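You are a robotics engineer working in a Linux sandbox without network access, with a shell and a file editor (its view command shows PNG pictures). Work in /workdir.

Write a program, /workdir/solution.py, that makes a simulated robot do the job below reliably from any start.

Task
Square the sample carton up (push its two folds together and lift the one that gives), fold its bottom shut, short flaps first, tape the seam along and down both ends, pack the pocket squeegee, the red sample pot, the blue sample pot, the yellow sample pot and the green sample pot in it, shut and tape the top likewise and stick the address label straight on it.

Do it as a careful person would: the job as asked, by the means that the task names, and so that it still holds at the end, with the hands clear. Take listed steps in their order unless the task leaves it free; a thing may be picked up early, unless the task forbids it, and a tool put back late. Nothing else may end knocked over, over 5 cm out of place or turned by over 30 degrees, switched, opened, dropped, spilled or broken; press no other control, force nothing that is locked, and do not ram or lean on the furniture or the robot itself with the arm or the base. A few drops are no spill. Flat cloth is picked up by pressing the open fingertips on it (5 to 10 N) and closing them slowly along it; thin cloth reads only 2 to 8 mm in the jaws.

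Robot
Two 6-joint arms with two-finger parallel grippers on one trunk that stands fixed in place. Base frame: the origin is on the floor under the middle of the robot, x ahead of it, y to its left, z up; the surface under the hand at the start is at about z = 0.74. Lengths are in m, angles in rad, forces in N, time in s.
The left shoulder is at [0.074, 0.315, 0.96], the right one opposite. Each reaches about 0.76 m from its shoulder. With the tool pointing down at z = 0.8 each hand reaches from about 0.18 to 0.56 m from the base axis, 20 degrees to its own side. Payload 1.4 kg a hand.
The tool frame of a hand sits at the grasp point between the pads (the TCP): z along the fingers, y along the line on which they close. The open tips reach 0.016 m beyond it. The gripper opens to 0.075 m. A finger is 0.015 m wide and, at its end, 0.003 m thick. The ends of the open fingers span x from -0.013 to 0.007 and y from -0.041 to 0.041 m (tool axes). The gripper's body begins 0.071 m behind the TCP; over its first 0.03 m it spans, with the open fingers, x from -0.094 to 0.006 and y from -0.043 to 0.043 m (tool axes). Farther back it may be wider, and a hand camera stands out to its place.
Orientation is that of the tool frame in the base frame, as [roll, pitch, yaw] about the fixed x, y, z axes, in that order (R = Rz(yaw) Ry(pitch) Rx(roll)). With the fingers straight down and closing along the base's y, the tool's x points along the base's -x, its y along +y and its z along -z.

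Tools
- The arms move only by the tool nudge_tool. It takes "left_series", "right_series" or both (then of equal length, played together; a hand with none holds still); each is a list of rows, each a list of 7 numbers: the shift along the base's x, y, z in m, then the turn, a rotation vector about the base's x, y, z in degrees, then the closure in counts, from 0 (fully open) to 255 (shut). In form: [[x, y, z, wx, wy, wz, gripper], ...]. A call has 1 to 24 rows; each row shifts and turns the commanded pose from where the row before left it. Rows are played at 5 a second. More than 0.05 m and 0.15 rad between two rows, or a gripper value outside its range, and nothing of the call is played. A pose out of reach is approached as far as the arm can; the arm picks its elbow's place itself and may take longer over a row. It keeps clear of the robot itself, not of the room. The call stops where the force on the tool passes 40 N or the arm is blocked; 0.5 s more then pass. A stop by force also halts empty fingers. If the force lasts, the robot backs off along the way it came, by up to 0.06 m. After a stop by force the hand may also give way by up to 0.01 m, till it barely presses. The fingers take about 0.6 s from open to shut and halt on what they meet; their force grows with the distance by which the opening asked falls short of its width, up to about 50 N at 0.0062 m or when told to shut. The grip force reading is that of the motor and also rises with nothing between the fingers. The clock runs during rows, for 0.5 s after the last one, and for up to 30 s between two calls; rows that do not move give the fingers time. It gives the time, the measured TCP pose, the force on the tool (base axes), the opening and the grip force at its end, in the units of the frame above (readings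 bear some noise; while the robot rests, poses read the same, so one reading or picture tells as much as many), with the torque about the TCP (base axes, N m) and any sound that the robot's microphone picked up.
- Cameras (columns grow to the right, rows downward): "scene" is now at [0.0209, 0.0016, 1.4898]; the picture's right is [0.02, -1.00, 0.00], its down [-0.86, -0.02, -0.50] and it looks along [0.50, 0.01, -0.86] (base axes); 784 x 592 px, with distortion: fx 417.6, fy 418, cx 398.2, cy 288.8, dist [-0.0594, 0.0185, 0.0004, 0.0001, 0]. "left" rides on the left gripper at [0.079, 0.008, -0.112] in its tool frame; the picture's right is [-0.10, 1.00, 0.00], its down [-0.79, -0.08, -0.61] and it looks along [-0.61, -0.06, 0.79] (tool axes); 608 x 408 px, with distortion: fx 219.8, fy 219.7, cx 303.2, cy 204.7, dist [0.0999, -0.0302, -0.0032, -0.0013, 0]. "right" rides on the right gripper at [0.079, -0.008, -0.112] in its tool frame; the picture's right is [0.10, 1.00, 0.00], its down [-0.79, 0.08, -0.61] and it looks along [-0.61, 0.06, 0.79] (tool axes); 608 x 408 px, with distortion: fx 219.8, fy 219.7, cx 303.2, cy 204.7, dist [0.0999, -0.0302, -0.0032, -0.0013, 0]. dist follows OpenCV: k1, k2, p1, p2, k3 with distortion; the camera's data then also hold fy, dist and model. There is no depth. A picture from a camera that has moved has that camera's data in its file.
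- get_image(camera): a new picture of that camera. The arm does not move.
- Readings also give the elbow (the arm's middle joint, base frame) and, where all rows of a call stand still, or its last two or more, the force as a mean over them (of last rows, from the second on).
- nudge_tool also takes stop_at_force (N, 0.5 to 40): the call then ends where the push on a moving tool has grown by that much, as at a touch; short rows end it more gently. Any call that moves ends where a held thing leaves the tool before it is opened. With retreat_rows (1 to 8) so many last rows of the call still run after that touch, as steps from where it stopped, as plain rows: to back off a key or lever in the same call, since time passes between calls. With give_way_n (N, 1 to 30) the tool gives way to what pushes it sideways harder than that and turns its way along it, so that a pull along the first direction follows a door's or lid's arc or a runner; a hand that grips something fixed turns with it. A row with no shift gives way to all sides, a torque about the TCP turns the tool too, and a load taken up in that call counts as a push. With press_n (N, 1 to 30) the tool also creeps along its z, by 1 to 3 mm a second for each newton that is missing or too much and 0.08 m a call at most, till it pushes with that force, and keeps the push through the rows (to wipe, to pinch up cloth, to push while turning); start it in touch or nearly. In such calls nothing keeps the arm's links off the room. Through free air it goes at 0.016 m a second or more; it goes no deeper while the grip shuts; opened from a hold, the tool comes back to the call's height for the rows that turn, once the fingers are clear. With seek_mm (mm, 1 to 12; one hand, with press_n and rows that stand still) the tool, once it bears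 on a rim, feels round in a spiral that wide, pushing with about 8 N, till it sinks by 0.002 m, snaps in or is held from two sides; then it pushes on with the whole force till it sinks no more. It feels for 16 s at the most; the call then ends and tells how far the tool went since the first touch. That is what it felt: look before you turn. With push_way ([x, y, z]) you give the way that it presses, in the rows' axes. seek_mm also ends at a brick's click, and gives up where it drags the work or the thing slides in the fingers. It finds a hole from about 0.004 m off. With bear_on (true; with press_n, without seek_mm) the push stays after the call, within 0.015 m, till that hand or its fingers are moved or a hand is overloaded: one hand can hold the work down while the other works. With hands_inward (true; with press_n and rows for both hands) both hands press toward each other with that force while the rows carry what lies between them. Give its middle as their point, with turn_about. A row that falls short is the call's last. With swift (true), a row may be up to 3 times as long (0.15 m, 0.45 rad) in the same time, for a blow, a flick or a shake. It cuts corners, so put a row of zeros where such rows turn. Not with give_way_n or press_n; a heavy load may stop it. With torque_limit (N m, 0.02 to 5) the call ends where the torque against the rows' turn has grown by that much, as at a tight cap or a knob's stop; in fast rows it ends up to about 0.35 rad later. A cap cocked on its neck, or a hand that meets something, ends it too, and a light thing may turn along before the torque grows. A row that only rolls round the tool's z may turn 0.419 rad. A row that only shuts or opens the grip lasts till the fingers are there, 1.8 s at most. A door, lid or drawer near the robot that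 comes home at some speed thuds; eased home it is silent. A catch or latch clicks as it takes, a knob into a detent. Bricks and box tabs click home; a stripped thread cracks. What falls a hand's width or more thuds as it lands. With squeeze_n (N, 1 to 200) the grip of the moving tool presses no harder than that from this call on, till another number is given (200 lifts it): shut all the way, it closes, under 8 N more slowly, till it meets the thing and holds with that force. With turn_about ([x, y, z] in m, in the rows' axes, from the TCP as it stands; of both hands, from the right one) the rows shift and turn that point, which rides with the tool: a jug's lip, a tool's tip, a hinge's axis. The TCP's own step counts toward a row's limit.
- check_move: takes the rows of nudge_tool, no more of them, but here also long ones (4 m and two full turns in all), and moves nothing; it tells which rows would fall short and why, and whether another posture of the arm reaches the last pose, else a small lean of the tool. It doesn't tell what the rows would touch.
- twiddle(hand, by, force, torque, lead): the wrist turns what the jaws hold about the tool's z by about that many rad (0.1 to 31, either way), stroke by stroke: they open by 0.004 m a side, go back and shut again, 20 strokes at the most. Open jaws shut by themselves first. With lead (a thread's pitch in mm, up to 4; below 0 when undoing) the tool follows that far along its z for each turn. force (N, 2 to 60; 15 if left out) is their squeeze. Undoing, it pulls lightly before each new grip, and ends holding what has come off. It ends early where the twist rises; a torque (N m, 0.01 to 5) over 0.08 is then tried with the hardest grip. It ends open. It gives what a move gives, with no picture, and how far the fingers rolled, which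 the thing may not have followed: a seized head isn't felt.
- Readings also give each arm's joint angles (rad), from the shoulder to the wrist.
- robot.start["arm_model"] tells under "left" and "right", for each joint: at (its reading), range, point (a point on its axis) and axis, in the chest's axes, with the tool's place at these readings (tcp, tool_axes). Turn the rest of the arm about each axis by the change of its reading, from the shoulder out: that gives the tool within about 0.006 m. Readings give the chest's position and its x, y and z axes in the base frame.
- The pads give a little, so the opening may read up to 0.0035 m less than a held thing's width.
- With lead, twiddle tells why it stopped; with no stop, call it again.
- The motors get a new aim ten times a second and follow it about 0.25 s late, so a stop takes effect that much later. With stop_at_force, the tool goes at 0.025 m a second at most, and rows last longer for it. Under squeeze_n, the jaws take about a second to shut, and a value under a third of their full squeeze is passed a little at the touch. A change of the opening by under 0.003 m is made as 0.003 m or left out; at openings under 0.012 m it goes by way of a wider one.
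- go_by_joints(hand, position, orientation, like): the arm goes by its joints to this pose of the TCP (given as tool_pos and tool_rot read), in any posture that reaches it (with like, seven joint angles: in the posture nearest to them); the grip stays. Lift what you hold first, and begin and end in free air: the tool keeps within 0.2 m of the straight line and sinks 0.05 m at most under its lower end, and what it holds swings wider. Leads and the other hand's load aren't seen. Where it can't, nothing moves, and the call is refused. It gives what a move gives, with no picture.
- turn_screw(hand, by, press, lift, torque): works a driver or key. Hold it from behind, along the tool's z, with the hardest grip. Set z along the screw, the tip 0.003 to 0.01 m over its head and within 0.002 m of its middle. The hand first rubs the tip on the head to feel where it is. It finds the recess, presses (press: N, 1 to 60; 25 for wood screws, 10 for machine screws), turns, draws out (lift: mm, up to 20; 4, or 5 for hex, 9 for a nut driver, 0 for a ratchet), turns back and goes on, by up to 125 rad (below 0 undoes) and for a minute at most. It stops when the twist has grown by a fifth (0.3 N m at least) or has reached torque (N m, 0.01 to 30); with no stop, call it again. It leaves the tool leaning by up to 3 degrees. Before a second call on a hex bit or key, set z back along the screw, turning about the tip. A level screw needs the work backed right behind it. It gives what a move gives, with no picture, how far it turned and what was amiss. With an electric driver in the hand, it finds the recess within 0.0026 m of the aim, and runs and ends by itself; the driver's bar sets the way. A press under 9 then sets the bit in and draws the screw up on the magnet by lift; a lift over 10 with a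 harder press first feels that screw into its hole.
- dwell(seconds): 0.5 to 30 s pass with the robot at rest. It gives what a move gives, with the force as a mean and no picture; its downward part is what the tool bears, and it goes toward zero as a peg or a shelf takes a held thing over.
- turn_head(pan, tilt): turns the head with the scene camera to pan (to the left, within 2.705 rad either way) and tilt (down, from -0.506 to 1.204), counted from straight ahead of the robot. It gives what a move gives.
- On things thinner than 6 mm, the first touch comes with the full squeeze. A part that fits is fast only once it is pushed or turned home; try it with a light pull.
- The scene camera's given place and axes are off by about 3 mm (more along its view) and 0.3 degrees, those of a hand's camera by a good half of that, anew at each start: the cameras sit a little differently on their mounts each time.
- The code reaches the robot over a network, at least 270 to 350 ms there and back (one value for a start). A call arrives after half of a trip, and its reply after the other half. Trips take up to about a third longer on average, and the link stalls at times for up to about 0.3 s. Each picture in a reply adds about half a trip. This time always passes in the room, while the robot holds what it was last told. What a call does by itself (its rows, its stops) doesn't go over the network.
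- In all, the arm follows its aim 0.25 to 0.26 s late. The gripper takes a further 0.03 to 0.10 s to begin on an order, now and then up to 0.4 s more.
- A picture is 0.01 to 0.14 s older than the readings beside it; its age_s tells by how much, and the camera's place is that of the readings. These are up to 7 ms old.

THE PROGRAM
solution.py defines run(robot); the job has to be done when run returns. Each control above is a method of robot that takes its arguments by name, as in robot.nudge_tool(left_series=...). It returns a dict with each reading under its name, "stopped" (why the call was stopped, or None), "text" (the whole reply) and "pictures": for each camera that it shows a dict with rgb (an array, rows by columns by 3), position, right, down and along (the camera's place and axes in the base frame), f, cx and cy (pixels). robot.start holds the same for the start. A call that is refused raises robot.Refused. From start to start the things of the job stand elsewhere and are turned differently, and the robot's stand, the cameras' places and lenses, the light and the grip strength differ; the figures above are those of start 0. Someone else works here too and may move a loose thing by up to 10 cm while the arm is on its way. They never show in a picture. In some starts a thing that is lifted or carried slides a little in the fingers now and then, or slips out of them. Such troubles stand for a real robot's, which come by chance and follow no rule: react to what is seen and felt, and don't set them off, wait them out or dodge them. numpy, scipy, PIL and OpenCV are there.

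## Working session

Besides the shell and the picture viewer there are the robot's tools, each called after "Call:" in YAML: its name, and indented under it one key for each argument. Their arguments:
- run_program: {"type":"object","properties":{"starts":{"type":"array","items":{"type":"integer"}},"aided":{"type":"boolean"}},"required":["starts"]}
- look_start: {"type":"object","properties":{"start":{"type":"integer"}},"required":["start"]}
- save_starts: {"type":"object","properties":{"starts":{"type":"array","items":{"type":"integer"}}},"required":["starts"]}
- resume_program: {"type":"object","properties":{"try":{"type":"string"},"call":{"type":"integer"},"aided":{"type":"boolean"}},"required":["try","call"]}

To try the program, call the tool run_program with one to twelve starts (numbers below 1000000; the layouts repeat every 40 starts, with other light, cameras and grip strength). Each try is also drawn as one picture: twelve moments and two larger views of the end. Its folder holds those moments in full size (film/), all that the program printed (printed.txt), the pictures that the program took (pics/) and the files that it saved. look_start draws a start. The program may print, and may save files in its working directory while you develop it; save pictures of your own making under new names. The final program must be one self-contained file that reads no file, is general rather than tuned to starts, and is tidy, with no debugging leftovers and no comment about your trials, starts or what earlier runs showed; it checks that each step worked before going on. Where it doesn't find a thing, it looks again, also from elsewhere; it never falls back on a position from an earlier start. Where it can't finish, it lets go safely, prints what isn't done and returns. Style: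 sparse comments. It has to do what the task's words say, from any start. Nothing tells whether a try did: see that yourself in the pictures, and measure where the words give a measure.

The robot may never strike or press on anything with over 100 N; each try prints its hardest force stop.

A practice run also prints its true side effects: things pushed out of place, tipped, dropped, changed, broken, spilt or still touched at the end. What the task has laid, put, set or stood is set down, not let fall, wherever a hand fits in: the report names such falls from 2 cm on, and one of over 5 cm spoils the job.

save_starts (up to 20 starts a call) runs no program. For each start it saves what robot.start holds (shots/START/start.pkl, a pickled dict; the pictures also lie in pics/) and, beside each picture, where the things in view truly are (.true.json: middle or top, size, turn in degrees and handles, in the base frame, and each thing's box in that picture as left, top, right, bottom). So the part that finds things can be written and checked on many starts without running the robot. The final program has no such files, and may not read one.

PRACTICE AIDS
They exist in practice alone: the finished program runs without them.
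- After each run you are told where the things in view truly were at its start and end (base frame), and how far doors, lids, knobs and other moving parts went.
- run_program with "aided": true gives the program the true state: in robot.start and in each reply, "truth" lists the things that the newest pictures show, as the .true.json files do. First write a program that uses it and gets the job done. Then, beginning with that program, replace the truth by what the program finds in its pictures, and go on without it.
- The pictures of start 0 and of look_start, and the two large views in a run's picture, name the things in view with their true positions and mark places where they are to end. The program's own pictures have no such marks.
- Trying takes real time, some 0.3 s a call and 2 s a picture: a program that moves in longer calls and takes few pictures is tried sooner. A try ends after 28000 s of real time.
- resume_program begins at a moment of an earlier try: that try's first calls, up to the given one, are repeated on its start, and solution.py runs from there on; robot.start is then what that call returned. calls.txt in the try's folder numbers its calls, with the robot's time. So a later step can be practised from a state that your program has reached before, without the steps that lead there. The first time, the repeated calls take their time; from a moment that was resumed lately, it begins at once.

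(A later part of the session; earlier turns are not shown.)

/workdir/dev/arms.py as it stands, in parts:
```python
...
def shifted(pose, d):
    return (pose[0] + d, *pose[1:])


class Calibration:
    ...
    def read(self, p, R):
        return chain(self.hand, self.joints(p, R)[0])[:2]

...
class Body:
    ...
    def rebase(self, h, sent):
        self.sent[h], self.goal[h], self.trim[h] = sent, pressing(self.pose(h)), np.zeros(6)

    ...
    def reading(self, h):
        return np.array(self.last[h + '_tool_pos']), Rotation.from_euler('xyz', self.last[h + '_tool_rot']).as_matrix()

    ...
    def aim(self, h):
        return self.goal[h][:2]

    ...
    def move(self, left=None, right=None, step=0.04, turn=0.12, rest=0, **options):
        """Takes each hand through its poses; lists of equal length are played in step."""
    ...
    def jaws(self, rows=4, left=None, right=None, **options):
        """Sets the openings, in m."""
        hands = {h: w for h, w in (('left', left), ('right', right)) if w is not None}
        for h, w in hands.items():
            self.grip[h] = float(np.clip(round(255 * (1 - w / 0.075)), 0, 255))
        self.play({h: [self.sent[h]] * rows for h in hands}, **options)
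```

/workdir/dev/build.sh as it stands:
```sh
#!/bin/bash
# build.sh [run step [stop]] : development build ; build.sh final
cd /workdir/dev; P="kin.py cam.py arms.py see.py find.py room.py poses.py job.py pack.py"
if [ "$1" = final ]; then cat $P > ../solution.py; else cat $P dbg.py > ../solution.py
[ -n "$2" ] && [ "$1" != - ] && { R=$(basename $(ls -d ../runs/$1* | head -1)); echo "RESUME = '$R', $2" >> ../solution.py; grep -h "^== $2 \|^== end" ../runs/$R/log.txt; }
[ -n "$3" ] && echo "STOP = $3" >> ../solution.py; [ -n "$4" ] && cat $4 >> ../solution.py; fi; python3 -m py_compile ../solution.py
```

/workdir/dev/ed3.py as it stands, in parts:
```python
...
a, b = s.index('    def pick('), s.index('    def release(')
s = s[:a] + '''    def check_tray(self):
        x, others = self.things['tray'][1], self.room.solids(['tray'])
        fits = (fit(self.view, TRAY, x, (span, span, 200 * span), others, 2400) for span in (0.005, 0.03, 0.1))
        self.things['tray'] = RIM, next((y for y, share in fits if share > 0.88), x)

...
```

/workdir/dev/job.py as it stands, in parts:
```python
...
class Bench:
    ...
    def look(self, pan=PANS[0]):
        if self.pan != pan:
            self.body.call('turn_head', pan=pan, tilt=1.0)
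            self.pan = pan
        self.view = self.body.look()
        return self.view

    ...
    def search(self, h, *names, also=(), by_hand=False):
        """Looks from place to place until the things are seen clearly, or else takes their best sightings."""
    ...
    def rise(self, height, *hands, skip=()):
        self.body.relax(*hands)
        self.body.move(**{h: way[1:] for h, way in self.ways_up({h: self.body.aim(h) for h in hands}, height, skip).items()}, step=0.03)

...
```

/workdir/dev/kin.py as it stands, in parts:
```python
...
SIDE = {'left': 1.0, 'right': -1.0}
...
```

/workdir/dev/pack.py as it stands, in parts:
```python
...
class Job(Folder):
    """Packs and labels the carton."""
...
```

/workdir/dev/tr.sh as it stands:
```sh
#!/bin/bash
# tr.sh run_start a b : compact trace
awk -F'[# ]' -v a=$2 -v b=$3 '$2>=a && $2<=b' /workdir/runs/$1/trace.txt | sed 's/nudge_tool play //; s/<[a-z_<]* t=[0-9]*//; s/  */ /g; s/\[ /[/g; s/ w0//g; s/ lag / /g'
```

```bash
cd /workdir/dev; cat dbg.py; cat room.py
```

```text
import pickle, time, os, sys, traceback
np.set_printoptions(precision=4, suppress=True, linewidth=200)
LOG = open('log.txt', 'w')
SEEN = .6
RESUME, STOP, T0 = None, 99, time.time()


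def log(*a):
    print(*a, file=LOG, flush=True)


class Counted:
    def __init__(self, robot, n=0):
        self._r, self.n, self.start, self.Refused = robot, n, robot.start, robot.Refused
        self.truth = {t['name']: t for t in robot.start.get('truth') or []}
        self.fresh = []

    def __getattr__(self, name):
        f = getattr(self._r, name)

        def g(**kw):
            r = f(**kw)
            self.n += 1
            if r.get('truth'):
                self.fresh = [t['name'] for t in r['truth']]
                self.truth.update({t['name']: t for t in r['truth']})
            if name != 'get_image':
                extra = [l[:150] for l in r['text'].split('\n') if not l.startswith(('time_s', 'left_', 'right_', 'chest', 'head pan', 'left joints', 'right joints', 'stops so far', 'heard: rip'))]
                if any(extra):
                    log(f'  #{self.n} {name}', extra)
                TRACE.write(f'#{self.n} {name} {sys._getframe(2).f_code.co_name} {callers()} {state(JOB.body, r)} {"RIP" * ("rip" in r["text"].split())}\n'); TRACE.flush()
            return r
        return g


TRACE = open('trace.txt', 'w')


def callers():
    f, out = sys._getframe(2), []
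    while f:
        if isinstance(f.f_locals.get('self'), Bench) and not f.f_code.co_name.startswith(('_', '<')): out.append(f.f_code.co_name)
        f = f.f_back
    return '<'.join(out[:3])


def state(b, r):
    b.last, s = r if 'left_tool_pos' in r else b.last, ''
    for h in SIDE:
        (p, R), (p0, R0) = b.pose(h), b.aim(h)
        if np.linalg.norm(p0 - PARK[h][0]) > .01:
            s += f' | {h[0]} {(p * 1000).round().astype(int)} lag {((p - p0) * 1000).round().astype(int)} {np.degrees(np.linalg.norm(logm(R @ R0.T))):.0f}d F {np.array(b.last[h + "_force"]).round().astype(int)} w{b.width(h) * 1000:.0f}'
    return f't={b.last["time_s"]:.0f}' + s


def _wrap(owner, name, after):
    f = owner[name] if isinstance(owner, dict) else getattr(owner, name)

    def _g(*a, **k):
        r = f(*a, **k)
        after(r, *a, **k)
        return r
    owner.__setitem__(name, _g) if isinstance(owner, dict) else setattr(owner, name, _g)


def _saved(v, b, camera='scene'):
    v.n = n = b.robot.n; b.robot.view = v
    v.truth = {k: b.robot.truth[k] for k in b.robot.fresh}
    os.makedirs('v', exist_ok=True)
    v.things = {k: (getattr(s, 'roll', None), x) for k, (s, x) in JOB.things.items()}
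    pickle.dump(v.__dict__, open(f'v/{n:04d}_{camera}.pkl', 'wb'))


def truth_of(view):
    T = view.truth
    ang = ' '.join(''.join(w[0] for w in k[14:].split()).replace('f', 'F', 1 if 'front' in k else 0).rstrip('f') + f"={T[k]['now']:.0f}" for k in sorted(T) if 'now' in T[k] and abs(T[k]['now']) > 1.5)
    P = {k[14:].split()[0]: vec(*T[k]['centre']) for k in T if k.endswith('wall')}
    if 'sample carton' in T: P['front'] = vec(*T['sample carton']['centre'])
    for a, b, turn in (('left', 'right', 0), ('front', 'back', None)):
        if a in P and b in P:
            return f'{((P[a] + P[b]) * 500).round().astype(int)} {heading(P[b] - P[a]):.1f} {ang}'
    return ang


def fx(x):
    return '[' + ' '.join(f'{v:.0f}' for v in np.multiply(x[:2], 1000)) + ' ' + ' '.join(f'{v:.1f}' if i < 2 else f'{v:.0f}' for i, v in enumerate(x[2:])) + ']'


SHARES = []
_wrap(Body, 'look', _saved)
_wrap(Bench, 'look', lambda v, job, *a: callers().split('<')[0] not in ('locate', 'head_views', 'calibrate', 'take_stock', 'in_place') and log(f'  #{v.n} look', truth_of(v)))
_wrap(globals(), 'fit', lambda r, *a, **k: SHARES.append(round(r[1], 2)))


def _located(r, job, pan=None, **free):
    view = job.body.robot.view
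    if r[0].roll != job.roll: log('  ** roll is', r[0].roll)
    r = r[1:]
    log(f'  #{view.n} {callers().split("<")[0]} {fx(r[0])} {r[1]:.2f} {"" if r[1] > SEEN else "NOT FOUND"} | T {truth_of(view)}'); SHARES.clear()


TRUE_NAME = {'gun': 'red tape gun', 'feeder': 'address label', 'squeegee': 'pocket squeegee', 'tray': 'goods tray', **{c: c + ' sample pot' for c in POTS}}


def off(job, name):
    t, x = job.body.robot.truth.get(TRUE_NAME[name]), job.things[name][1]
    return f'{name} {fx(x)}' + (f' err {fx((*(x[:2] - t["centre"][:2]), ((x[2] - t["yaw"] + 180) % 360 - 180) * (name not in POTS)))}' if t else '')


def _moved(r, b, left=None, right=None, **kw):
    for h, w in (('left', left), ('right', right)):
        if w is None: continue
        w = w if isinstance(w, list) else [w]
        ms = [b.cal[h].joints(*p[:2]) for p in w]
        k = int(np.argmin([m for _, m in ms])); q, m = ms[k]
        if m < 0.055:
            log(f'  !! #{b.robot.n} {callers()} {h} margin {m:.2f} at {k}/{len(w)} j{int(np.argmin(np.minimum(q - Q_MIN, Q_MAX - q))) + 1}')


def _arranged(r, job, need, usual, pressed=True):
    log(f'  arranged {fx(job.carton[:3])} need {need(job.carton) * 1000:.0f} stand {job.standing_room(job.roll, job.carton, pressed) * 1000:.0f} clamp {job.clamp_room(job.roll, job.carton)[0] * 1000:.0f}')


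def _packed(r, job, name):
    o, C = standing_at(job.carton); T = job.body.robot.truth
    log(f'  put_in {r}', {k[0]: fx((*(C.T @ (vec(*T[TRUE_NAME[k]]['centre']) - o))[:2], T[TRUE_NAME[k]]['centre'][2] * 1000, T[TRUE_NAME[k]]['tilt'], (T[TRUE_NAME[k]]['yaw'] - job.carton[2]) * (k not in POTS))) for k in job.packed if TRUE_NAME[k] in T})


def _released(way, job, x, pose):
    room = job.room.judge('left', ['carton'], 0.061, job.room.held['left'], WELL.blocks(x[:3]))
    log(f'  way room {[round(room(p) * 1000) for p in way]}')


_wrap(Bench, 'locate', _located)
_wrap(globals(), 'taped_share', lambda r, *a: log('  taped', r))
_wrap(globals(), 'paper_share', lambda r, *a: log(f'  paper {r:.2f}'))
_wrap(Bench, 'search', lambda r, job, h, *names, **k: log('  search', '; '.join(off(job, n) for n in names)))
_wrap(Bench, 'arrange', _arranged)
_wrap(Folder, 'hover', lambda r, job, h, name, *a: log(f'  #{job.body.robot.n} hover', off(job, name), max(SHARES[-3:])))
_wrap(Job, 'plan_grip', lambda r, job, name, *a: log(f'  grip {name} {r[0].round()} room {r[1] * 1000:.0f}'))
_wrap(Job, 'lower_in', lambda r, job, n: r or log(f'  #{job.body.robot.n} lower_in failed'))
_wrap(globals(), 'still_there', lambda r, *a: r < .88 and log(f'  #{JOB.body.robot.n} still_there {r:.2f}'))
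_wrap(Job, 'put_in', _packed)
_wrap(Body, 'move', _moved)
_let_go = Job.let_go
Job.let_go = lambda job, final: (log(f'  ** #{job.body.robot.n} TROUBLE', sys.exc_info()[1], '<'.join(f.name for f in traceback.extract_tb(sys.exc_info()[2])[::-1] if f.name[0] not in '_<')), _let_go(job, final))
_wrap(Room, 'route', lambda r, room, h, goal: r[1] < -0.004 and log(f'  !! route {h} {callers()} {r[1] * 1000:.0f}'))


def keep(job, i):
    b = job.body
    d = {k: v for k, v in b.__dict__.items() if k not in ('robot', 'cal', 'last')}
    more = {k: v for k, v in job.__dict__.items() if k not in ('body', 'room', 'things', 'view', 'seen', 'loose')}
    more['backdrops'] = {p: {**v.__dict__, 'slopes': {}} for p, v in job.backdrops.items()}
    things = {k: (getattr(s, 'roll', None), x) for k, (s, x) in job.things.items()}
    room = {k: v for k, v in job.room.__dict__.items() if k not in ('body', 'things', 'known', 'trunk')}
    pickle.dump((d, {h: c.x for h, c in b.cal.items()}, b.robot.n, b.robot.truth, more, things, room), open(f'state_{i}.pkl', 'wb'))


def run(robot):
    global JOB
    JOB = job = Job(Counted(robot))
    b, first = job.body, 0
    if RESUME:
        first = RESUME[1]
        d, cal, b.robot.n, b.robot.truth, more, things, room = pickle.load(open(f'/workdir/runs/{RESUME[0]}/state_{first}.pkl', 'rb'))
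        b.__dict__.update(d); job.__dict__.update(more); room.setdefault('poster', [f for f in room.get('fixed', []) if f[0][0] > .3]); job.room.__dict__.update(room)
        b.cal = {h: Calibration(h, x) for h, x in cal.items()}
        for p in PANS:
            v = View.__new__(View); v.__dict__.update(more['backdrops'][p] if 'backdrops' in more else pickle.load(open('/workdir/runs/048_start16/v/0036_scene.pkl', 'rb')))
            if 'backdrops' not in more: v.backdrop = None; backdrop(v, v.things['carton'][1])
            job.backdrops[p] = v
        job.things.update({k: (SHAPES[k] if r is None else Carton(r), x) for k, (r, x) in things.items()})
        job.packed = list(job.packed); job.see_carton()
    for i, (text, step) in list(enumerate(job.steps()))[first:STOP]:
        keep(job, i)
        log(f'== {i} {text} call {b.robot.n} t={b.last["time_s"]:.0f} real {time.time() - T0:.0f}')
        try:
            job.attempt(step)
            if i == 0: log('  edge', round(job.room.edge, 3), 'poster', [p[0].round(3) for p in job.room.poster])
        except Exception:
            log(traceback.format_exc()[-900:])
            return
    keep(job, i + 1)
    log(f'== end call {b.robot.n} t={b.last["time_s"]:.0f} real {time.time() - T0:.0f}')


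def beads(a, b, radius, count):
    return np.c_[np.linspace(a, b, count), np.full(count, radius)]


def finger_beads():
    z = np.linspace(0.0145, -0.068, 9)
    thick = np.interp(z, (-0.05, -0.012, 0.016), (0.022, 0.006, 0.003))
    back = np.interp(z, (-0.068, -0.038, -0.009, 0.016), (-0.075, -0.056, -0.033, -0.013))
    return np.concatenate([beads((0.007 - t / 2, t / 2, z), (x + t / 2, t / 2, z), t / 2, 4) for z, t, x in zip(z, thick, back)])


FINGER = finger_beads()
PALM = np.concatenate([beads((-0.009, y, -0.086), (-0.079, y, -0.086), 0.016, 4) for y in (-0.028, 0, 0.028)] + [
    beads((-0.044, 0, -0.115), (-0.044, 0, -0.166), 0.032, 3), beads((-0.01, 0, -0.135), (0.07, 0, -0.122), 0.007, 6), [(0.083, 0, -0.117, 0.019)]])
FOREARM = np.c_[np.linspace((0, 0, 0.01), (0.225, 0, 0.06), 8), (0.066, 0.07, 0.07, 0.068, 0.062, 0.054, 0.046, 0.04)]
NOTHING = np.zeros((0, 4))
TIP = vec(-0.003, 0, 0.016)
TRUNK = [(vec(0.02, 0, 0.77), np.eye(3), vec(0.148, 0.43, 0.102), 0.0), (vec(0, 0, 1.2), np.eye(3), vec(0.05, 0.05, 0.32), 0.05),
         *((vec(0.06, y, 0.92), np.eye(3), vec(0.068, 0.068, 0.07), 0.068) for y in (-0.3, 0.3))]


def carried(balls, p, R):
    return np.c_[p + balls[:, :3] @ R.T, balls[:, 3]]


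def arm_beads(h, pose, width=0.0, load=NOTHING):
    """Balls (x, y, z, radius) that cover the load and the fingers, and those that cover the rest of the arm."""
    finger = FINGER + vec(0, width / 2, 0, 0)
    q = ik(h, *pose[:2])[0]
    _, _, P, axes = chain(h, q)
    wrist = P[4] + np.outer((0, 0.5, 0, 0), P[3] - P[4]) + np.outer((0, 0, 0.037, 0.075), SIDE[h] * axes[4])
    links = np.r_[np.c_[np.r_[wrist, P[1] + np.outer((0.55, 0.75), P[2] - P[1])], np.full(6, 0.04)],
                  carried(FOREARM, P[2], _rz(-SIDE[h] * q[0]) @ _ry(q[1] + q[2] - PI / 2))]
    return carried(np.r_[load, finger, finger * vec(1, -1, 1, 1)], *pose[:2]), np.r_[carried(PALM, *pose[:2]), links]


class Blocks:
    """Boxes (middle, axes, half sizes, rounding about their z) to keep clear of."""

    def __init__(self, blocks):
        self.middle, self.R, self.half, self.rounding = map(np.array, zip(*blocks))

    def clearance(self, balls):
        d, r = abs((balls[:, :3] - self.middle[:, None]) @ self.R) - self.half[:, None], self.rounding[:, None]

        def outside(a, b):
            return np.hypot(np.maximum(a, 0), np.maximum(b, 0)) + np.minimum(np.maximum(a, b), 0)
        return (outside(outside(d[..., 0] + r, d[..., 1] + r) - r, d[..., 2]) - balls[:, 3]).min()


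def between(a, b):
    return (cdist(a[:, :3], b[:, :3]) - a[:, None, 3] - b[None, :, 3]).min()


def standing_at(x):
    return vec(x[0], x[1], TABLE), rot(Z, x[2])


class Room:
    """What stands where, and how the arms get about in between."""

    def __init__(self, body):
        self.body, self.things, self.known, self.edge = body, {}, {}, 0.0
        self.held, self.unknown_below = dict.fromkeys(SIDE, NOTHING), TABLE + 0.09
        self.poster, self.trunk = [], Blocks(TRUNK)

    def add_poster(self, ends):
        u = unit(vec(*ends[1] - ends[0], 0))
        R = frame(rot(u, 15) @ Z, u)
        half = vec(max(np.linalg.norm(ends[1] - ends[0]) / 2, 0.21), 0.02, 0.145)
        self.poster = [(vec(*ends.mean(0), TABLE) + R @ vec(0, -0.02, 0.14), R, half, 0.0)]

    def solids(self, skip=()):
        for name, (shape, x) in self.things.items():
            if self.known.get(name, (None,))[0] is not x:
                self.known[name] = x, shape.blocks(x)
        return [block for name in self.things if name not in skip for block in self.known[name][1]]

    def blocks(self, skip=()):
        return TRUNK + self.poster + self.solids(skip)

    def judge(self, h, skip=(), width=0.0, load=NOTHING, more=(), apart=False):
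        """A function that tells how much room, in m, a pose leaves; 0.1 rad to a joint's limit counts as 0.01 m."""
        blocks = Blocks(self.blocks(skip) + list(more))
        other = OTHER[h]
        beside = np.concatenate(arm_beads(other, self.body.pose(other), self.body.width(other), self.held[other]))

        def room(pose):
            tips, arm = arm_beads(h, pose, width, load)
            balls = np.r_[tips, arm]
            return min(0.1 * self.body.margin(h, pose), blocks.clearance(balls), (arm[:, 2] - arm[:, 3]).min() - TABLE,
                       between(balls, beside) if apart else 1.0)
        return room

    def spare(self, stations, widths=(0.0, 0.0), loads=(NOTHING, NOTHING)):
        """The least room that the left and the right hand have, beside the carton, at these stations."""
        blocks, least = Blocks(self.blocks(['carton'])), 1.0
        for station in stations:
            arms = []
            for h, pose in station.items():
                tips, arm = arm_beads(h, pose, widths[h == 'right'], loads[h == 'right'])
                arms.append(np.r_[tips, arm])
                least = min(least, 0.1 * self.body.margin(h, pose), blocks.clearance(arms[-1]), (arm[:, 2] - arm[:, 3]).min() - TABLE)
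                if len(pose) > 2 and self.trunk.clearance(arm) < 0.02 + 0.004 * np.linalg.norm(pose[2][:3]):
                    least = min(least, self.trunk.clearance(arm_beads(h, self.body.command(h, pose))[1]) + 0.008)
            if len(arms) == 2:
                gap = between(*arms)
                least = min(least, gap + 0.004, 2.5 * gap - 0.008)
        return least

    def route(self, h, goal):
        """Poses through free air to the goal, straight in the joints or by a detour."""
        cal, width = self.body.cal[h], max(self.body.width(h), self.body.opening(h))
        berths = [(middle, R, half + 0.014, rounding + 0.014) for middle, R, half, rounding in self.solids()]
        unknown = vec(0.6, 0, self.unknown_below - 0.1), np.eye(3), vec(1, 1, 0.1), 0.0
        room = self.judge(h, self.things, width, self.held[h], [*berths, unknown], apart=True)
        ends = self.body.aim(h), goal
        q0, q1 = (np.clip(cal.joints(*pose[:2])[0], Q_MIN + 0.07, Q_MAX - 0.07) for pose in ends)
        tight = [room(pose) for pose in ends]
        rng, detours = np.random.default_rng(0), []
        for _ in range(150):
            shares = np.sort(rng.uniform(0, 1, rng.integers(1, 3))).round(rng.integers(0, 2))
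            raised = vec(0, -0.25, -0.1, 0.1, 0, 0) + vec(0.25, 0.2, 0.25, 0.35, 0.25, 0.2) * rng.normal(size=(len(shares), 6))
            detours.append([q0, *np.clip(q0 + shares[:, None] * (q1 - q0) + raised * rng.uniform(0.3, 1.5), Q_MIN + vec(0.25, 0.25, 0.6, 0.25, 0.25, 0.25), Q_MAX - 0.25), q1])
        best = -1.0, None
        for way in [[q0, q1]] + sorted(detours, key=lambda w: np.linalg.norm(np.diff(w, axis=0), axis=1).sum()):
            stations = np.concatenate([np.linspace(a, b, int(abs(b - a).max() / 0.085) + 2)[1:] for a, b in zip(way, way[1:])])
            worst = 1.0
            for q in rng.permutation(stations):
                need = min(0.015, *(t + 0.03 * np.linalg.norm(q - e) for t, e in zip(tight, (q0, q1))))
                worst = min(worst, room(cal.true(*chain(h, q)[:2])) - need)
                if worst < best[0]:
                    break
            if worst > best[0]:
                best = worst, stations
            if worst > -0.003:
                break
        return [cal.true(*chain(h, q)[:2]) for q in best[1][:-1]] + [goal], best[0]

    def travel(self, **goals):
        """Takes the hands through free air, together if their ways stay apart."""
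        self.body.relax(*goals)
        for h in self.body.astray & set(goals):
            self.body.anchor(h)
        ways = {h: self.route(h, goal) for h, goal in goals.items()}
        if len(ways) == 2:
            n = max(len(way) for way, _ in ways.values())
            even = {h: way + way[-1:] * (n - len(way)) for h, (way, _) in ways.items()}
            gaps = [between(*(np.concatenate(arm_beads(h, even[h][k], self.body.width(h), self.held[h])) for h in SIDE)) for k in range(n)]
            if min(gaps) > min(0.03, gaps[0] - 0.003, gaps[-1] - 0.003) and min(spare for _, spare in ways.values()) > -0.01:
                return self.body.move(**even, step=0.049, turn=0.148)
            for h in sorted(ways, key=lambda h: -ways[h][1]):
                self.travel(**{h: goals[h]})
        else:
            self.body.move(**{h: way for h, (way, _) in ways.items()}, step=0.049, turn=0.148)


def climb(worth, start, scale, rounds=150, enough=np.inf):
    """The numbers near start that are worth the most."""
    rng, best = np.random.default_rng(0), vec(*start)
    most = worth(best)
    for size in np.geomspace(1.0, 0.06, rounds):
        if most > enough:
            break
        trial = best + size * vec(*scale) * rng.normal(size=len(best)) * (rng.random(len(best)) < 0.75)
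        value = worth(trial)
        if value > most:
            best, most = trial, value
    return best


def eased(room, pose, pivot, shift=0.0, enough=0.012):
    """The pose, turned about a point of the tool and shifted sideways as little as gives it enough room."""
    point = pose[0] + pose[1] @ pivot

    def bent(d):
        R = expm(0.15 * d[:3]) @ pose[1]
        return point + shift * vec(d[3], d[4], 0) - R @ pivot, R
    return bent(climb(lambda d: min(room(bent(d)), enough) - 0.0006 * np.linalg.norm(d), np.zeros(5), np.ones(5), 130, enough - 1e-4))


def way_up(room, pose, height, pivot=TIP, step=0.028):
    """Poses that lead up from this one, bent as far as the reach and the things around ask."""
    way, count = [pose[:2]], int(np.ceil(height / step))
    for k in range(count):
        way.append(eased(room, shifted(way[-1], height / count * Z), pivot, 0.005, min(0.014, room(pose) + 0.003 * (k + 1))))
    return way
```

```bash
cd /workdir/dev; ./tr.sh 099_start121 757 802 | cut -c1-170 | awk 'NR<=12 || NR>=30'; echo; for r in 099_start122 099_start124 099_start125 099_start128 099_start130 099_start133; do [ -d ../runs/$r ] && grep -E "rise<tape|let_up.* tape|move tape" ../runs/$r/trace.txt | sed 's/nudge_tool play //; s/  */ /g; s/\[ /[/g; s/| r.*//' | cut -c1-140; done
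```

```text
#757 roll_tape | l [370 -46 856] [-1 1 -1] 0d F [0 -1 16] w36 | r [409 -91 1055] [1 -1 2] 0d F [2 1 6] w22 RIP
#758 lay_tape | l [359 -31 887] [1 -1 0] 0d F [4 -5 0] w36 | r [409 -91 1055] [1 -1 2] 0d F [2 -1 5] w22 
#759 lay_tape | l [358 -31 885] [0 -1 -2] 0d F [1 0 -2] | r [409 -91 1055] [1 -1 2] 0d F [2 0 5] w22 
#760 lay_tape | l [409 12 871] [1 0 4] 1d F [-1 0 1] | r [409 -91 1055] [1 -1 2] 0d F [2 -1 5] w22 
#761 lay_tape | l [407 12 869] [-1 0 2] 0d F [-2 0 2] | r [409 -91 1055] [1 -1 2] 0d F [2 -1 5] w22 
#762 lay_tape | l [406 12 864] [-1 0 -3] 0d F [-2 0 1] | r [409 -91 1055] [1 -1 2] 0d F [2 -1 5] w22 
#763 lay_tape | l [406 13 855] [-2 1 0] 1d F [-4 2 6] | r [409 -91 1055] [1 -1 2] 0d F [2 -1 6] w22 
#764 lay_tape | l [405 13 854] [-2 0 -1] 1d F [-4 1 9] | r [409 -91 1055] [1 -1 2] 0d F [1 -1 6] w22 
#765 lay_tape | l [406 14 852] [-2 1 -3] 1d F [0 0 15] | r [409 -91 1055] [1 -1 2] 0d F [1 -1 4] w22 
#766 roll_tape | l [405 13 852] [-2 1 -3] 1d F [1 0 15] | r [403 -83 1055] [-1 1 2] 0d F [3 0 4] w22 
#767 roll_tape | l [405 13 852] [-2 1 -3] 1d F [1 -1 13] | r [387 -62 1055] [-1 0 2] 0d F [-1 -3 5] w22 RIP
#768 roll_tape | l [405 13 852] [-2 1 -3] 1d F [1 0 14] | r [373 -40 1053] [0 -1 2] 0d F [0 -2 5] w22 
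#786 roll_tape | l [405 13 852] [-2 1 -3] 1d F [1 0 13] | r [283 87 964] [0 -1 2] 1d F [-3 8 -2] w22 
#787 lay_tape | l [405 13 852] [-2 1 -3] 1d F [0 0 14] | r [316 45 1101] [0 3 0] 0d F [0 1 -5] w22 
#788 lay_tape | l [405 13 852] [-2 1 -3] 1d F [0 0 13] | r [488 -206 1113] [-1 1 0] 1d F [-5 1 -7] w22 
#789 tape | l [405 12 856] [0 -1 4] 1d F [4 1 0] | r [488 -206 1113] [-1 1 0] 1d F [-2 0 -6] w22 
#790 rise | l [404 17 909] [-1 4 -13] 2d F [2 0 -5] | r [488 -206 1113] [-1 1 0] 1d F [-1 0 -5] w22 
#791 return_gun | l [404 16 909] [-1 3 -13] 2d F [0 1 -2] | r [444 -404 987] [84 96 102] 92d F [-1 0 -4] w22 
#792 return_gun | l [404 17 909] [-1 4 -13] 2d F [0 -1 -4] | r [360 -498 888] [0 2 3] 1d F [2 -3 -4] w22 
#793 return_gun | l [404 17 909] [-1 4 -13] 2d F [0 -1 -4] | r [359 -498 805] [-2 2 3] 1d F [1 -1 -3] w22 
#794 lay_gun | l [405 17 908] [-1 4 -14] 2d F [0 0 -4] | r [358 -498 778] [-3 2 3] 1d F [-1 2 -2] w22 
#795 lay_gun | l [404 17 909] [-1 4 -13] 2d F [0 0 -3] | r [359 -500 773] [-1 0 -2] 0d F [1 0 -1] w22 
#796 lay_gun | l [404 17 908] [-1 4 -14] 2d F [0 -1 -4] | r [361 -500 774] [1 0 -1] 0d F [-1 1 -4] w22 
#797 lay_gun | l [405 17 908] [-1 4 -14] 2d F [0 0 -3] | r [363 -502 765] [3 -1 2] 1d F [0 0 -3] w22 
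#798 lay_gun | l [405 17 908] [-1 4 -14] 2d F [0 0 -4] | r [361 -503 764] [1 -3 1] 1d F [-2 2 0] w22 
#799 lay_gun | l [405 17 908] [-1 4 -14] 2d F [1 -1 -4] | r [362 -503 764] [2 -3 1] 1d F [1 0 1] w60 
#800 rise | l [405 17 908] [-1 4 -14] 2d F [0 0 -3] | r [359 -496 853] [-1 4 0] 1d F [1 -2 -2] w60 
#801 park 
#802 park 

#374 rise<tape<attempt t=859 | l [420 -18 991] lag [-3 2 -4] 1d F [-1 0 -2] w0 
#812 rise<tape<attempt t=1793 | l [400 -10 920] lag [-1 2 -1] 1d F [3 -2 -2] w0 
#459 rise<tape<attempt t=1105 | l [437 -33 993] lag [1 -2 -3] 1d F [-3 1 -2] w0 
#903 rise<tape<attempt t=2035 | l [409 -53 921] lag [1 -3 -2] 1d F [-4 1 -1] w0 
#375 rise<tape<attempt t=851 | l [433 -26 993] lag [0 -2 -3] 1d F [0 1 -1] w0 
#842 rise<tape<attempt t=1820 | l [431 21 919] lag [-2 -2 -3] 1d F [0 0 -1] w0 
```

```bash
cd /workdir/dev; cat > q1.py <<'E'
import glob,re,numpy as np,collections
rows=[]
def parse(l,h):
    m=re.search(r'\| %s \[\s*([-\d\s]+)\] lag \[\s*([-\d\s]+)\] (\d+)d F \[\s*([-\d\s]+)\]'%h,l)
    return None if not m else [np.array(m.group(i).split(),int) for i in (1,2,4)]
stats=collections.defaultdict(list)
for f in sorted(glob.glob('/workdir/runs/0[7-9]*/trace.txt')):
    L=open(f).read().split('\n')
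    for i,l in enumerate(L):
        p=l.split()
        if len(p)<4: continue
        if p[3].startswith('rise<'):
            for h in 'lr':
                a=parse(l,h)
                if a is not None and (i+1==len(L) or 'rise<' not in L[i+1]): stats[p[3].replace('<attempt',''),h].append((a[1][2],f.split('/')[3],p[0]))
        if 'rise<tape' in l:
            a=parse(l,'l'); b=parse(L[i-2],'l'); c=parse(L[i-1],'l')
            rows.append((f.split('/')[3],a[0][2]>950,a[1][2],b[1][2],c[1][2]))
for top in (True,False):
    r=[x for x in rows if x[1]==top]
    print(len(r),collections.Counter(int(x[2]) for x in r),collections.Counter(int(x[3]) for x in r))
for k,v in sorted(stats.items()):
    v.sort(); z=[x[0] for x in v]
    print(k,len(v),np.percentile(z,[1,10,50,90,99]).round(),[(int(a),b[:3]+b[9:],c) for a,b,c in v[:3]])
E
python3 q1.py
```

```text
87 Counter({-3: 32, -4: 18, -2: 14, -5: 10, -1: 5, 0: 3, -7: 1, -6: 1, -8: 1, -9: 1, 2: 1}) Counter({-2: 24, -3: 24, -1: 14, -4: 13, -6: 6, 0: 3, -5: 2, -7: 1})
75 Counter({-1: 21, -2: 13, -3: 12, -4: 11, -5: 5, 0: 5, -6: 4, -9: 1, -7: 1, -13: 1, 3: 1}) Counter({-3: 22, -2: 16, -4: 15, -5: 13, -6: 3, -7: 2, -1: 2, 0: 1, -8: 1})
('rise<bring_near<lay_down', 'l') 3 [-8. -8. -8. -2. -0.] [(-8, '09591', '#501'), (-8, '09691', '#504'), (0, '095133', '#491')]
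('rise<bring_near<pack', 'l') 44 [-8. -6. -4.  0.  1.] [(-8, '07676', '#620'), (-7, '07670', '#562'), (-6, '07140', '#532')]
('rise<finish<fold_long', 'l') 372 [-12.  -8.  -4.   4.   6.] [(-23, '07767', '#772'), (-13, '07670', '#780'), (-12, '07146', '#470')]
('rise<finish<fold_long', 'r') 372 [-6. -4. -2.  1.  3.] [(-7, '07043', '#659'), (-7, '08388', '#805'), (-7, '09799', '#746')]
('rise<finish<fold_short', 'l') 166 [-27.  -6.  -2.   2.   3.] [(-28, '07664', '#659'), (-28, '07664', '#710'), (-27, '07664', '#604')]
('rise<finish<fold_short', 'r') 166 [-26.  -5.  -3.   0.   3.] [(-28, '07664', '#604'), (-27, '07664', '#684'), (-26, '07664', '#659')]
('rise<finish<label', 'l') 72 [-8. -6. -3. -1.  1.] [(-9, '07670', '#974'), (-8, '099157', '#905'), (-7, '097115', '#884')]
('rise<finish<label', 'r') 72 [-7. -4. -2.  0.  1.] [(-8, '09791', '#893'), (-6, '08388', '#954'), (-6, '09799', '#972')]
('rise<finish<open_tube', 'l') 135 [-6. -5. -3. -2. -1.] [(-7, '099157', '#144'), (-6, '08040', '#97'), (-6, '098130', '#105')]
('rise<finish<open_tube', 'r') 135 [-5. -3. -2.  0.  2.] [(-15, '08079', '#91'), (-5, '07054', '#82'), (-5, '099125', '#104')]
('rise<finish<put', 'l') 927 [-8. -6. -3.  0.  3.] [(-12, '07670', '#930'), (-11, '07670', '#825'), (-9, '07049', '#407')]
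('rise<finish<put', 'r') 927 [-7. -5. -3.  0.  2.] [(-34, '07053', '#716'), (-33, '08393', '#813'), (-8, '07043', '#572')]
('rise<finish<raise_walls', 'l') 96 [-6. -5. -3. -1.  0.] [(-7, '07055', '#201'), (-6, '07162', '#142'), (-6, '09591', '#130')]
('rise<finish<raise_walls', 'r') 96 [-6. -4. -3. -1.  1.] [(-6, '07149', '#119'), (-6, '08075', '#131'), (-5, '07043', '#86')]
('rise<finish<rock', 'l') 206 [-4. -2. -1.  1.  2.] [(-4, '07055', '#228'), (-4, '07055', '#242'), (-4, '07670', '#221')]
('rise<finish<rock', 'r') 206 [-5. -4. -2. -1.  1.] [(-6, '07043', '#151'), (-6, '099139', '#170'), (-5, '07664', '#117')]
('rise<finish<slide', 'l') 179 [-6. -4. -3. -2. -1.] [(-6, '07046', '#228'), (-6, '07055', '#124'), (-6, '07055', '#156')]
('rise<finish<slide', 'r') 179 [-4. -3. -2. -1.  1.] [(-4, '07047', '#221'), (-4, '07049', '#62'), (-4, '07055', '#156')]
('rise<finish<splay_long', 'l') 54 [-10.  -7.  -4.   0.   4.] [(-13, '099135', '#684'), (-8, '098139', '#806'), (-7, '08073', '#627')]
('rise<finish<splay_long', 'r') 54 [-7. -5. -2. -1.  1.] [(-7, '09791', '#652'), (-7, '09799', '#688'), (-6, '08394', '#630')]
('rise<finish<spread', 'l') 87 [-7. -6. -2.  1.  3.] [(-8, '07149', '#446'), (-7, '07057', '#420'), (-7, '07140', '#453')]
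('rise<finish<spread', 'r') 87 [-7. -5. -3. -1.  5.] [(-7, '08040', '#462'), (-7, '08396', '#487'), (-7, '09799', '#485')]
('rise<hover<lift_gun', 'r') 5 [-8. -7. -5. -3. -3.] [(-8, '098128', '#790'), (-5, '08389', '#828'), (-5, '098128', '#778')]
('rise<hover<pick', 'l') 43 [-10.  -8.  -5.   0.   2.] [(-10, '09297', '#560'), (-9, '08397', '#616'), (-9, '08397', '#650')]
('rise<lay_gun<return_gun', 'l') 163 [-9. -5. -3. -1.  1.] [(-14, '099121', '#800'), (-10, '097108', '#405'), (-9, '07670', '#915')]
('rise<lay_gun<return_gun', 'r') 168 [-9. -6. -4. -1.  1.] [(-10, '07043', '#751'), (-9, '07043', '#705'), (-9, '07043', '#842')]
('rise<lay_gun<shift_gun', 'r') 25 [-7. -7. -4. -1.  4.] [(-7, '095101', '#320'), (-7, '097108', '#318'), (-7, '098128', '#277')]
('rise<lay_gun<turn_gun', 'r') 23 [-8. -6. -4. -1.  2.] [(-8, '07668', '#301'), (-7, '07674', '#304'), (-6, '07149', '#297')]
('rise<let_go', 'l') 59 [-11.  -8.  -3.   1.  20.] [(-11, '07664', '#736'), (-11, '07667', '#718'), (-9, '07664', '#630')]
('rise<let_go', 'r') 70 [-80. -30.  -4.   1.  19.] [(-80, '07040', '#29'), (-80, '07670', '#29'), (-80, '07677', '#38')]
('rise<lift_gun<take_gun', 'r') 9 [-35. -34. -33. -30. -30.] [(-35, '08389', '#903'), (-34, '08389', '#844'), (-34, '08389', '#858')]
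('rise<pick<pack', 'l') 475 [-15.  -9.  -6.  -2.   1.] [(-58, '098137', '#479'), (-25, '07057', '#446'), (-19, '07140', '#514')]
('rise<take_gun<tape', 'r') 170 [-12.  -9.  -5.  -1.  13.] [(-28, '07057', '#747'), (-13, '07043', '#719'), (-12, '07043', '#673')]
('rise<tape', 'l') 162 [-9. -5. -3. -1.  1.] [(-13, '099121', '#790'), (-9, '07670', '#905'), (-9, '097108', '#396')]
('rise<tape', 'r') 162 [-6. -4. -2.  1.  2.] [(-8, '09799', '#904'), (-6, '07043', '#832'), (-6, '09799', '#398')]
```

```bash
cd /workdir/dev; cat > x1.py <<'E'


def _test(job):
    b = job.body
    for h in SIDE:
        b.rebase(h, b.reading(h))
    b.grip.update(left=255.0, right=255.0)
    b.look('left'); b.look('scene')
    job.rise(0.03, 'left')
    b.look('left'); b.look('scene'); b.look('right')
    job.rise(0.04, 'left')
    b.look('left'); b.look('scene'); b.look('right')
    b.move(left=shifted(b.aim('left'), -0.068 * Z), step=0.02)
    p, R = b.aim('left')
    b.move(left=(p - 0.03 * R[:, 2], R), step=0.012)
    b.look('left'); b.look('scene')
    job.rise(0.055, 'left')
    b.look('left'); b.look('scene')


Job.see_carton = lambda job, **k: None
Job.steps = lambda job: [('t', lambda: _test(job))] * 16
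E
./build.sh 099_start121 15 16 x1.py; sed -n 789,792p ../runs/099_start121/calls.txt | cut -c1-200
```

```text
== 15 tape the top call 710 t=1589 real 1989
789 1728.7 s nudge_tool
790 1730.1 s nudge_tool
791 1733.8 s nudge_tool
792 1737.3 s nudge_tool
```

Call:
resume_program:
  try: "099_start121"
  call: 789
  aided: true

```text
start 121: the program ran to its end; ended at 1741 s after 17 calls; force stops 0; side effects: parcel front top is still touched; parcel gun is still touched; picture: runs/100_start121/film.png
truly, at the start (base frame, m): sample carton middle [0.386, 0.077, 0.742], turned -105.0 degrees; pocket squeegee middle [0.378, 0.477, 0.755], turned -144.0 degrees; sample carton inside top [0.343, 0.089, 0.818], turned -105.0 degrees; red sample pot middle [0.457, 0.433, 0.765], turned -159.0 degrees; blue sample pot middle [0.385, 0.387, 0.765], turned -150.0 degrees; yellow sample pot middle [0.503, 0.362, 0.765], turned -141.0 degrees; green sample pot middle [0.431, 0.315, 0.765], turned -132.0 degrees; address label middle [0.534, -0.3, 0.815], turned -90.0 degrees; sample carton back bottom flap middle [0.262, -0.045, 0.751], turned to 0.0 degrees (shut 90.0, open 0.0); sample carton front bottom flap middle [0.3, 0.1, 0.742], turned to 0.0 degrees (shut 90.0, open 0.0); sample carton back wall middle [0.348, -0.068, 0.751], turned to 178.0 degrees (shut 90.0, open 0.0); sample carton left bottom flap middle [0.311, 0.128, 0.748], turned to 0.0 degrees (shut 90.0, open 0.0); sample carton left wall middle [0.394, 0.106, 0.748], turned to 2.0 degrees (shut 90.0, open 0.0); goods tray middle [0.421, 0.41, 0.746], turned -147.0 degrees; sample carton back top flap middle [0.434, -0.09, 0.751], turned to 0.0 degrees (shut 90.0, open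 0.0); sample carton front top flap middle [0.472, 0.055, 0.742], turned to 0.0 degrees (shut 90.0, open 0.0)
truly, at the end (base frame, m): sample carton middle [0.451, 0.005, 0.824], turned -53.0 degrees; address label middle [0.534, -0.3, 0.815], turned -90.0 degrees; sample carton left top flap middle [0.36, -0.002, 0.891], turned to 91.2 degrees (shut 90.0, open 0.0); red tape gun middle [0.49, -0.235, 1.059], turned -53.0 degrees; sample carton front top flap middle [0.43, -0.031, 0.872], turned to 90.3 degrees (shut 90.0, open 0.0); sample carton left wall middle [0.329, 0.039, 0.861], turned to 89.7 degrees (shut 90.0, open 0.0); sample carton back top flap middle [0.369, -0.078, 0.871], turned to 90.2 degrees (shut 90.0, open 0.0); sample carton back wall middle [0.328, -0.087, 0.824], turned to 90.3 degrees (shut 90.0, open 0.0); leaflet middle [0.672, 0.007, 0.873], turned -76.0 degrees; label feeder middle [0.56, -0.3, 0.777], turned -90.0 degrees; goods tray middle [0.421, 0.41, 0.746], turned -147.0 degrees
truly, parts that move: sample carton back bottom flap turns from 90 (shut) to 0 (open) degrees: 0 at the start, -1.5 to 90.4 on the way, 90 at the end; sample carton front bottom flap turns from 90 (shut) to 0 (open) degrees: 0 at the start, -1.5 to 90.4 on the way, 90 at the end; sample carton back wall turns from 90 (shut) to 0 (open) degrees: 178 at the start, 45 to 178 on the way, 90.3 at the end; sample carton left bottom flap turns from 90 (shut) to 0 (open) degrees: 0 at the start, 0 to 150.3 on the way, 89.7 at the end; sample carton left wall turns from 90 (shut) to 0 (open) degrees: 2 at the start, 2 to 135 on the way, 89.7 at the end; sample carton back top flap turns from 90 (shut) to 0 (open) degrees: 0 at the start, -23.2 to 90.4 on the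 way, 90.2 at the end; sample carton front top flap turns from 90 (shut) to 0 (open) degrees: 0 at the start, -14.1 to 90.4 on the way, 90.3 at the end; sample carton left top flap turns from 90 (shut) to 0 (open) degrees: 0 at the start, -48.3 to 150.3 on the way, 91.2 at the end
```

```bash
cd /workdir/dev; ./tr.sh 100_start121 700 900 | cut -c1-100; ls ../runs/100_start121/v ../runs/100_start121/pics; cat > q2.py <<'E'
import pickle,glob,numpy as np
from PIL import Image
fs=sorted(glob.glob('/workdir/runs/100_start121/pics/*.png'))
print(fs)
sel=[fs[i] for i in (0,1,5,6,8,9)]
W=Image.new('RGB',(1216,408*3))
for i,f in enumerate(sel):
    im=Image.open(f)
    if 'scene' in f: im=im.crop((240,160,544,364)).resize((608,408),Image.LANCZOS)
    W.paste(im,(608*(i%2),408*(i//2)))
W.save('/workdir/pics/b.png')
E
python3 q2.py >/dev/null
```

```text
#713 rise | l [408 19 869] [-1 4 -17] 3d F [2 0 -5] | r [488 -206 1113] [0 0 0] 0d F [-1 0 -6] w22 
#717 rise | l [409 17 909] [0 3 -17] 3d F [-1 0 -5] | r [488 -206 1113] [0 0 0] 0d F [-2 0 -4] w22 
#721 attempt t=1736 | l [408 17 856] [-1 3 -2] 2d F [4 1 0] | r [488 -206 1113] [0 0 0] 0d F [-2 0 -
#722 attempt t=1738 | l [409 43 858] [-2 3 -15] 3d F [-1 -1 -2] | r [488 -206 1113] [0 0 0] 0d F [0 
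#725 rise | l [407 44 911] [-3 4 -17] 3d F [-4 -1 -6] | r [488 -206 1113] [0 0 0] 0d F [-2 0 -6] w22
../runs/100_start121/pics:
850_left.json
850_left.png
851_scene.json
851_scene.png
853_left.json
853_left.png
854_scene.json
854_scene.png
855_right.json
855_right.png
857_left.json
857_left.png
858_scene.json
858_scene.png
859_right.json
859_right.png
862_left.json
862_left.png
863_scene.json
863_scene.png
865_left.json
865_left.png
866_scene.json
866_scene.png

../runs/100_start121/v:
0711_left.pkl
0712_scene.pkl
0714_left.pkl
0715_scene.pkl
0716_right.pkl
0718_left.pkl
0719_scene.pkl
0720_right.pkl
0723_left.pkl
0724_scene.pkl
0726_left.pkl
0727_scene.pkl
```

View /workdir/pics/b.png

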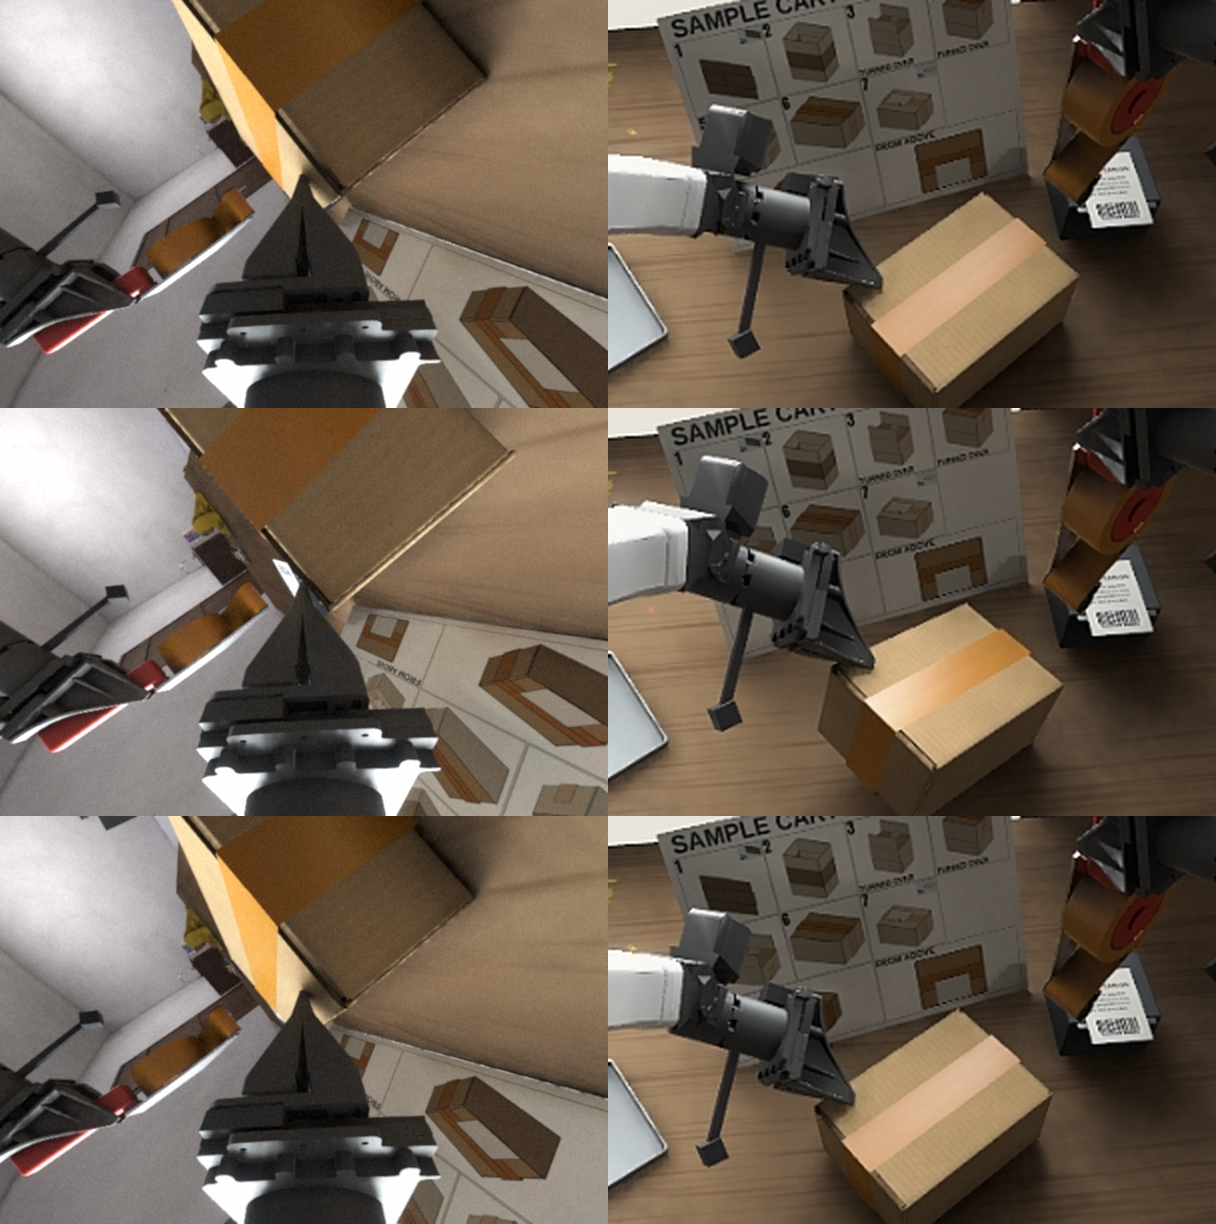

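```bash
cd /workdir/dev; cat > x1.py <<'E'


def _test(job):
    b = job.body
    for h in SIDE:
        b.rebase(h, b.reading(h))
    b.grip.update(left=255.0, right=255.0)
    b.jaws(left=0.03)
    job.rise(0.03, 'left')
    b.look('left'); b.look('scene')
    b.jaws(left=0.07)
    b.look('left'); b.look('scene')
    b.jaws(left=0.0)
    job.rise(0.03, 'left')
    b.look('left'); b.look('scene')


Job.see_carton = lambda job, **k: None
Job.steps = lambda job: [('t', lambda: _test(job))] * 16
E
./build.sh 099_start121 15 16 x1.py
```

```text
== 15 tape the top call 710 t=1589 real 1989
```

Call:
resume_program:
  try: "099_start121"
  call: 789
  aided: false

```text
start 121: the program ran to its end; ended at 1740 s after 11 calls; force stops 0; side effects: parcel front top is still touched; parcel gun is still touched; picture: runs/101_start121/film.png
truly, at the start (base frame, m): sample carton middle [0.386, 0.077, 0.742], turned -105.0 degrees; pocket squeegee middle [0.378, 0.477, 0.755], turned -144.0 degrees; sample carton inside top [0.343, 0.089, 0.818], turned -105.0 degrees; red sample pot middle [0.457, 0.433, 0.765], turned -159.0 degrees; blue sample pot middle [0.385, 0.387, 0.765], turned -150.0 degrees; yellow sample pot middle [0.503, 0.362, 0.765], turned -141.0 degrees; green sample pot middle [0.431, 0.315, 0.765], turned -132.0 degrees; address label middle [0.534, -0.3, 0.815], turned -90.0 degrees; sample carton back bottom flap middle [0.262, -0.045, 0.751], turned to 0.0 degrees (shut 90.0, open 0.0); sample carton front bottom flap middle [0.3, 0.1, 0.742], turned to 0.0 degrees (shut 90.0, open 0.0); sample carton back wall middle [0.348, -0.068, 0.751], turned to 178.0 degrees (shut 90.0, open 0.0); sample carton left bottom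 flap middle [0.311, 0.128, 0.748], turned to 0.0 degrees (shut 90.0, open 0.0); sample carton left wall middle [0.394, 0.106, 0.748], turned to 2.0 degrees (shut 90.0, open 0.0); goods tray middle [0.421, 0.41, 0.746], turned -147.0 degrees; sample carton back top flap middle [0.434, -0.09, 0.751], turned to 0.0 degrees (shut 90.0, open 0.0); sample carton front top flap middle [0.472, 0.055, 0.742], turned to 0.0 degrees (shut 90.0, open 0.0)
truly, at the end (base frame, m): sample carton middle [0.449, -0.028, 0.818], turned -54.0 degrees; address label middle [0.534, -0.3, 0.815], turned -90.0 degrees; sample carton left top flap middle [0.355, -0.031, 0.88], turned to 91.1 degrees (shut 90.0, open 0.0); red tape gun middle [0.49, -0.235, 1.059], turned -53.0 degrees; sample carton front top flap middle [0.426, -0.062, 0.866], turned to 90.3 degrees (shut 90.0, open 0.0); sample carton left wall middle [0.326, 0.009, 0.846], turned to 89.7 degrees (shut 90.0, open 0.0); sample carton back top flap middle [0.365, -0.108, 0.866], turned to 90.2 degrees (shut 90.0, open 0.0); sample carton back wall middle [0.326, -0.12, 0.817], turned to 90.3 degrees (shut 90.0, open 0.0); leaflet middle [0.672, 0.007, 0.873], turned -76.0 degrees; label feeder middle [0.56, -0.3, 0.777], turned -90.0 degrees; goods tray middle [0.421, 0.41, 0.746], turned -147.0 degrees
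truly, parts that move: sample carton back bottom flap turns from 90 (shut) to 0 (open) degrees: 0 at the start, 0 to 0 on the way, 0 at the end; sample carton front bottom flap turns from 90 (shut) to 0 (open) degrees: 0 at the start, 0 to 0 on the way, 0 at the end; sample carton back wall turns from 90 (shut) to 0 (open) degrees: 178 at the start, 90.3 to 178 on the way, 90.3 at the end; sample carton left bottom flap turns from 90 (shut) to 0 (open) degrees: 0 at the start, 0 to 0 on the way, 0 at the end; sample carton left wall turns from 90 (shut) to 0 (open) degrees: 2 at the start, 2 to 89.7 on the way, 89.7 at the end; sample carton back top flap turns from 90 (shut) to 0 (open) degrees: 0 at the start, 0 to 90.3 on the way, 90.2 at the end; sample carton front top flap turns from 90 (shut) to 0 (open) degrees: 0 at the start, 0 to 90.3 on the way, 90.3 at the end; sample carton left top flap turns from 90 (shut) to 0 (open) degrees: 91.3 at the start, 91.1 to 91.3 on the way, 91.1 at the end
```

```bash
cd /workdir/dev; ./tr.sh 101_start121 700 900 | cut -c1-70; cat > q2.py <<'E'
import sys,glob,numpy as np
from PIL import Image
fs=sorted(glob.glob('/workdir/runs/%s/pics/*.png'%sys.argv[1]))
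W=Image.new('RGB',(1216,272*((len(fs)+2)//3)))
for i,f in enumerate(sorted(fs,key=lambda f:'scene' in f)):
    im=Image.open(f)
    if 'scene' in f: im=im.crop((240,160,544,364))
    W.paste(im.resize((405,272),Image.LANCZOS),(405*(i%3),272*(i//3)))
W.save('/workdir/pics/b.png')
E
python3 q2.py 101_start121
```

```text
#711 attempt t=1730 | l [404 8 868] [-1 -4 12] 3d F [1 -1 2] w30 | r [
#712 rise | l [401 13 871] [-4 2 -16] 2d F [-2 0 -6] w30 | r [488 -206
#715 attempt t=1735 | l [398 9 886] [-7 -2 -1] 2d F [-2 0 0] w70 | r [
#718 attempt t=1738 | l [405 13 878] [0 2 -8] 2d F [1 -1 0] | r [488 -
#719 rise | l [402 13 899] [-3 2 -17] 3d F [-2 1 -5] | r [488 -206 111
```

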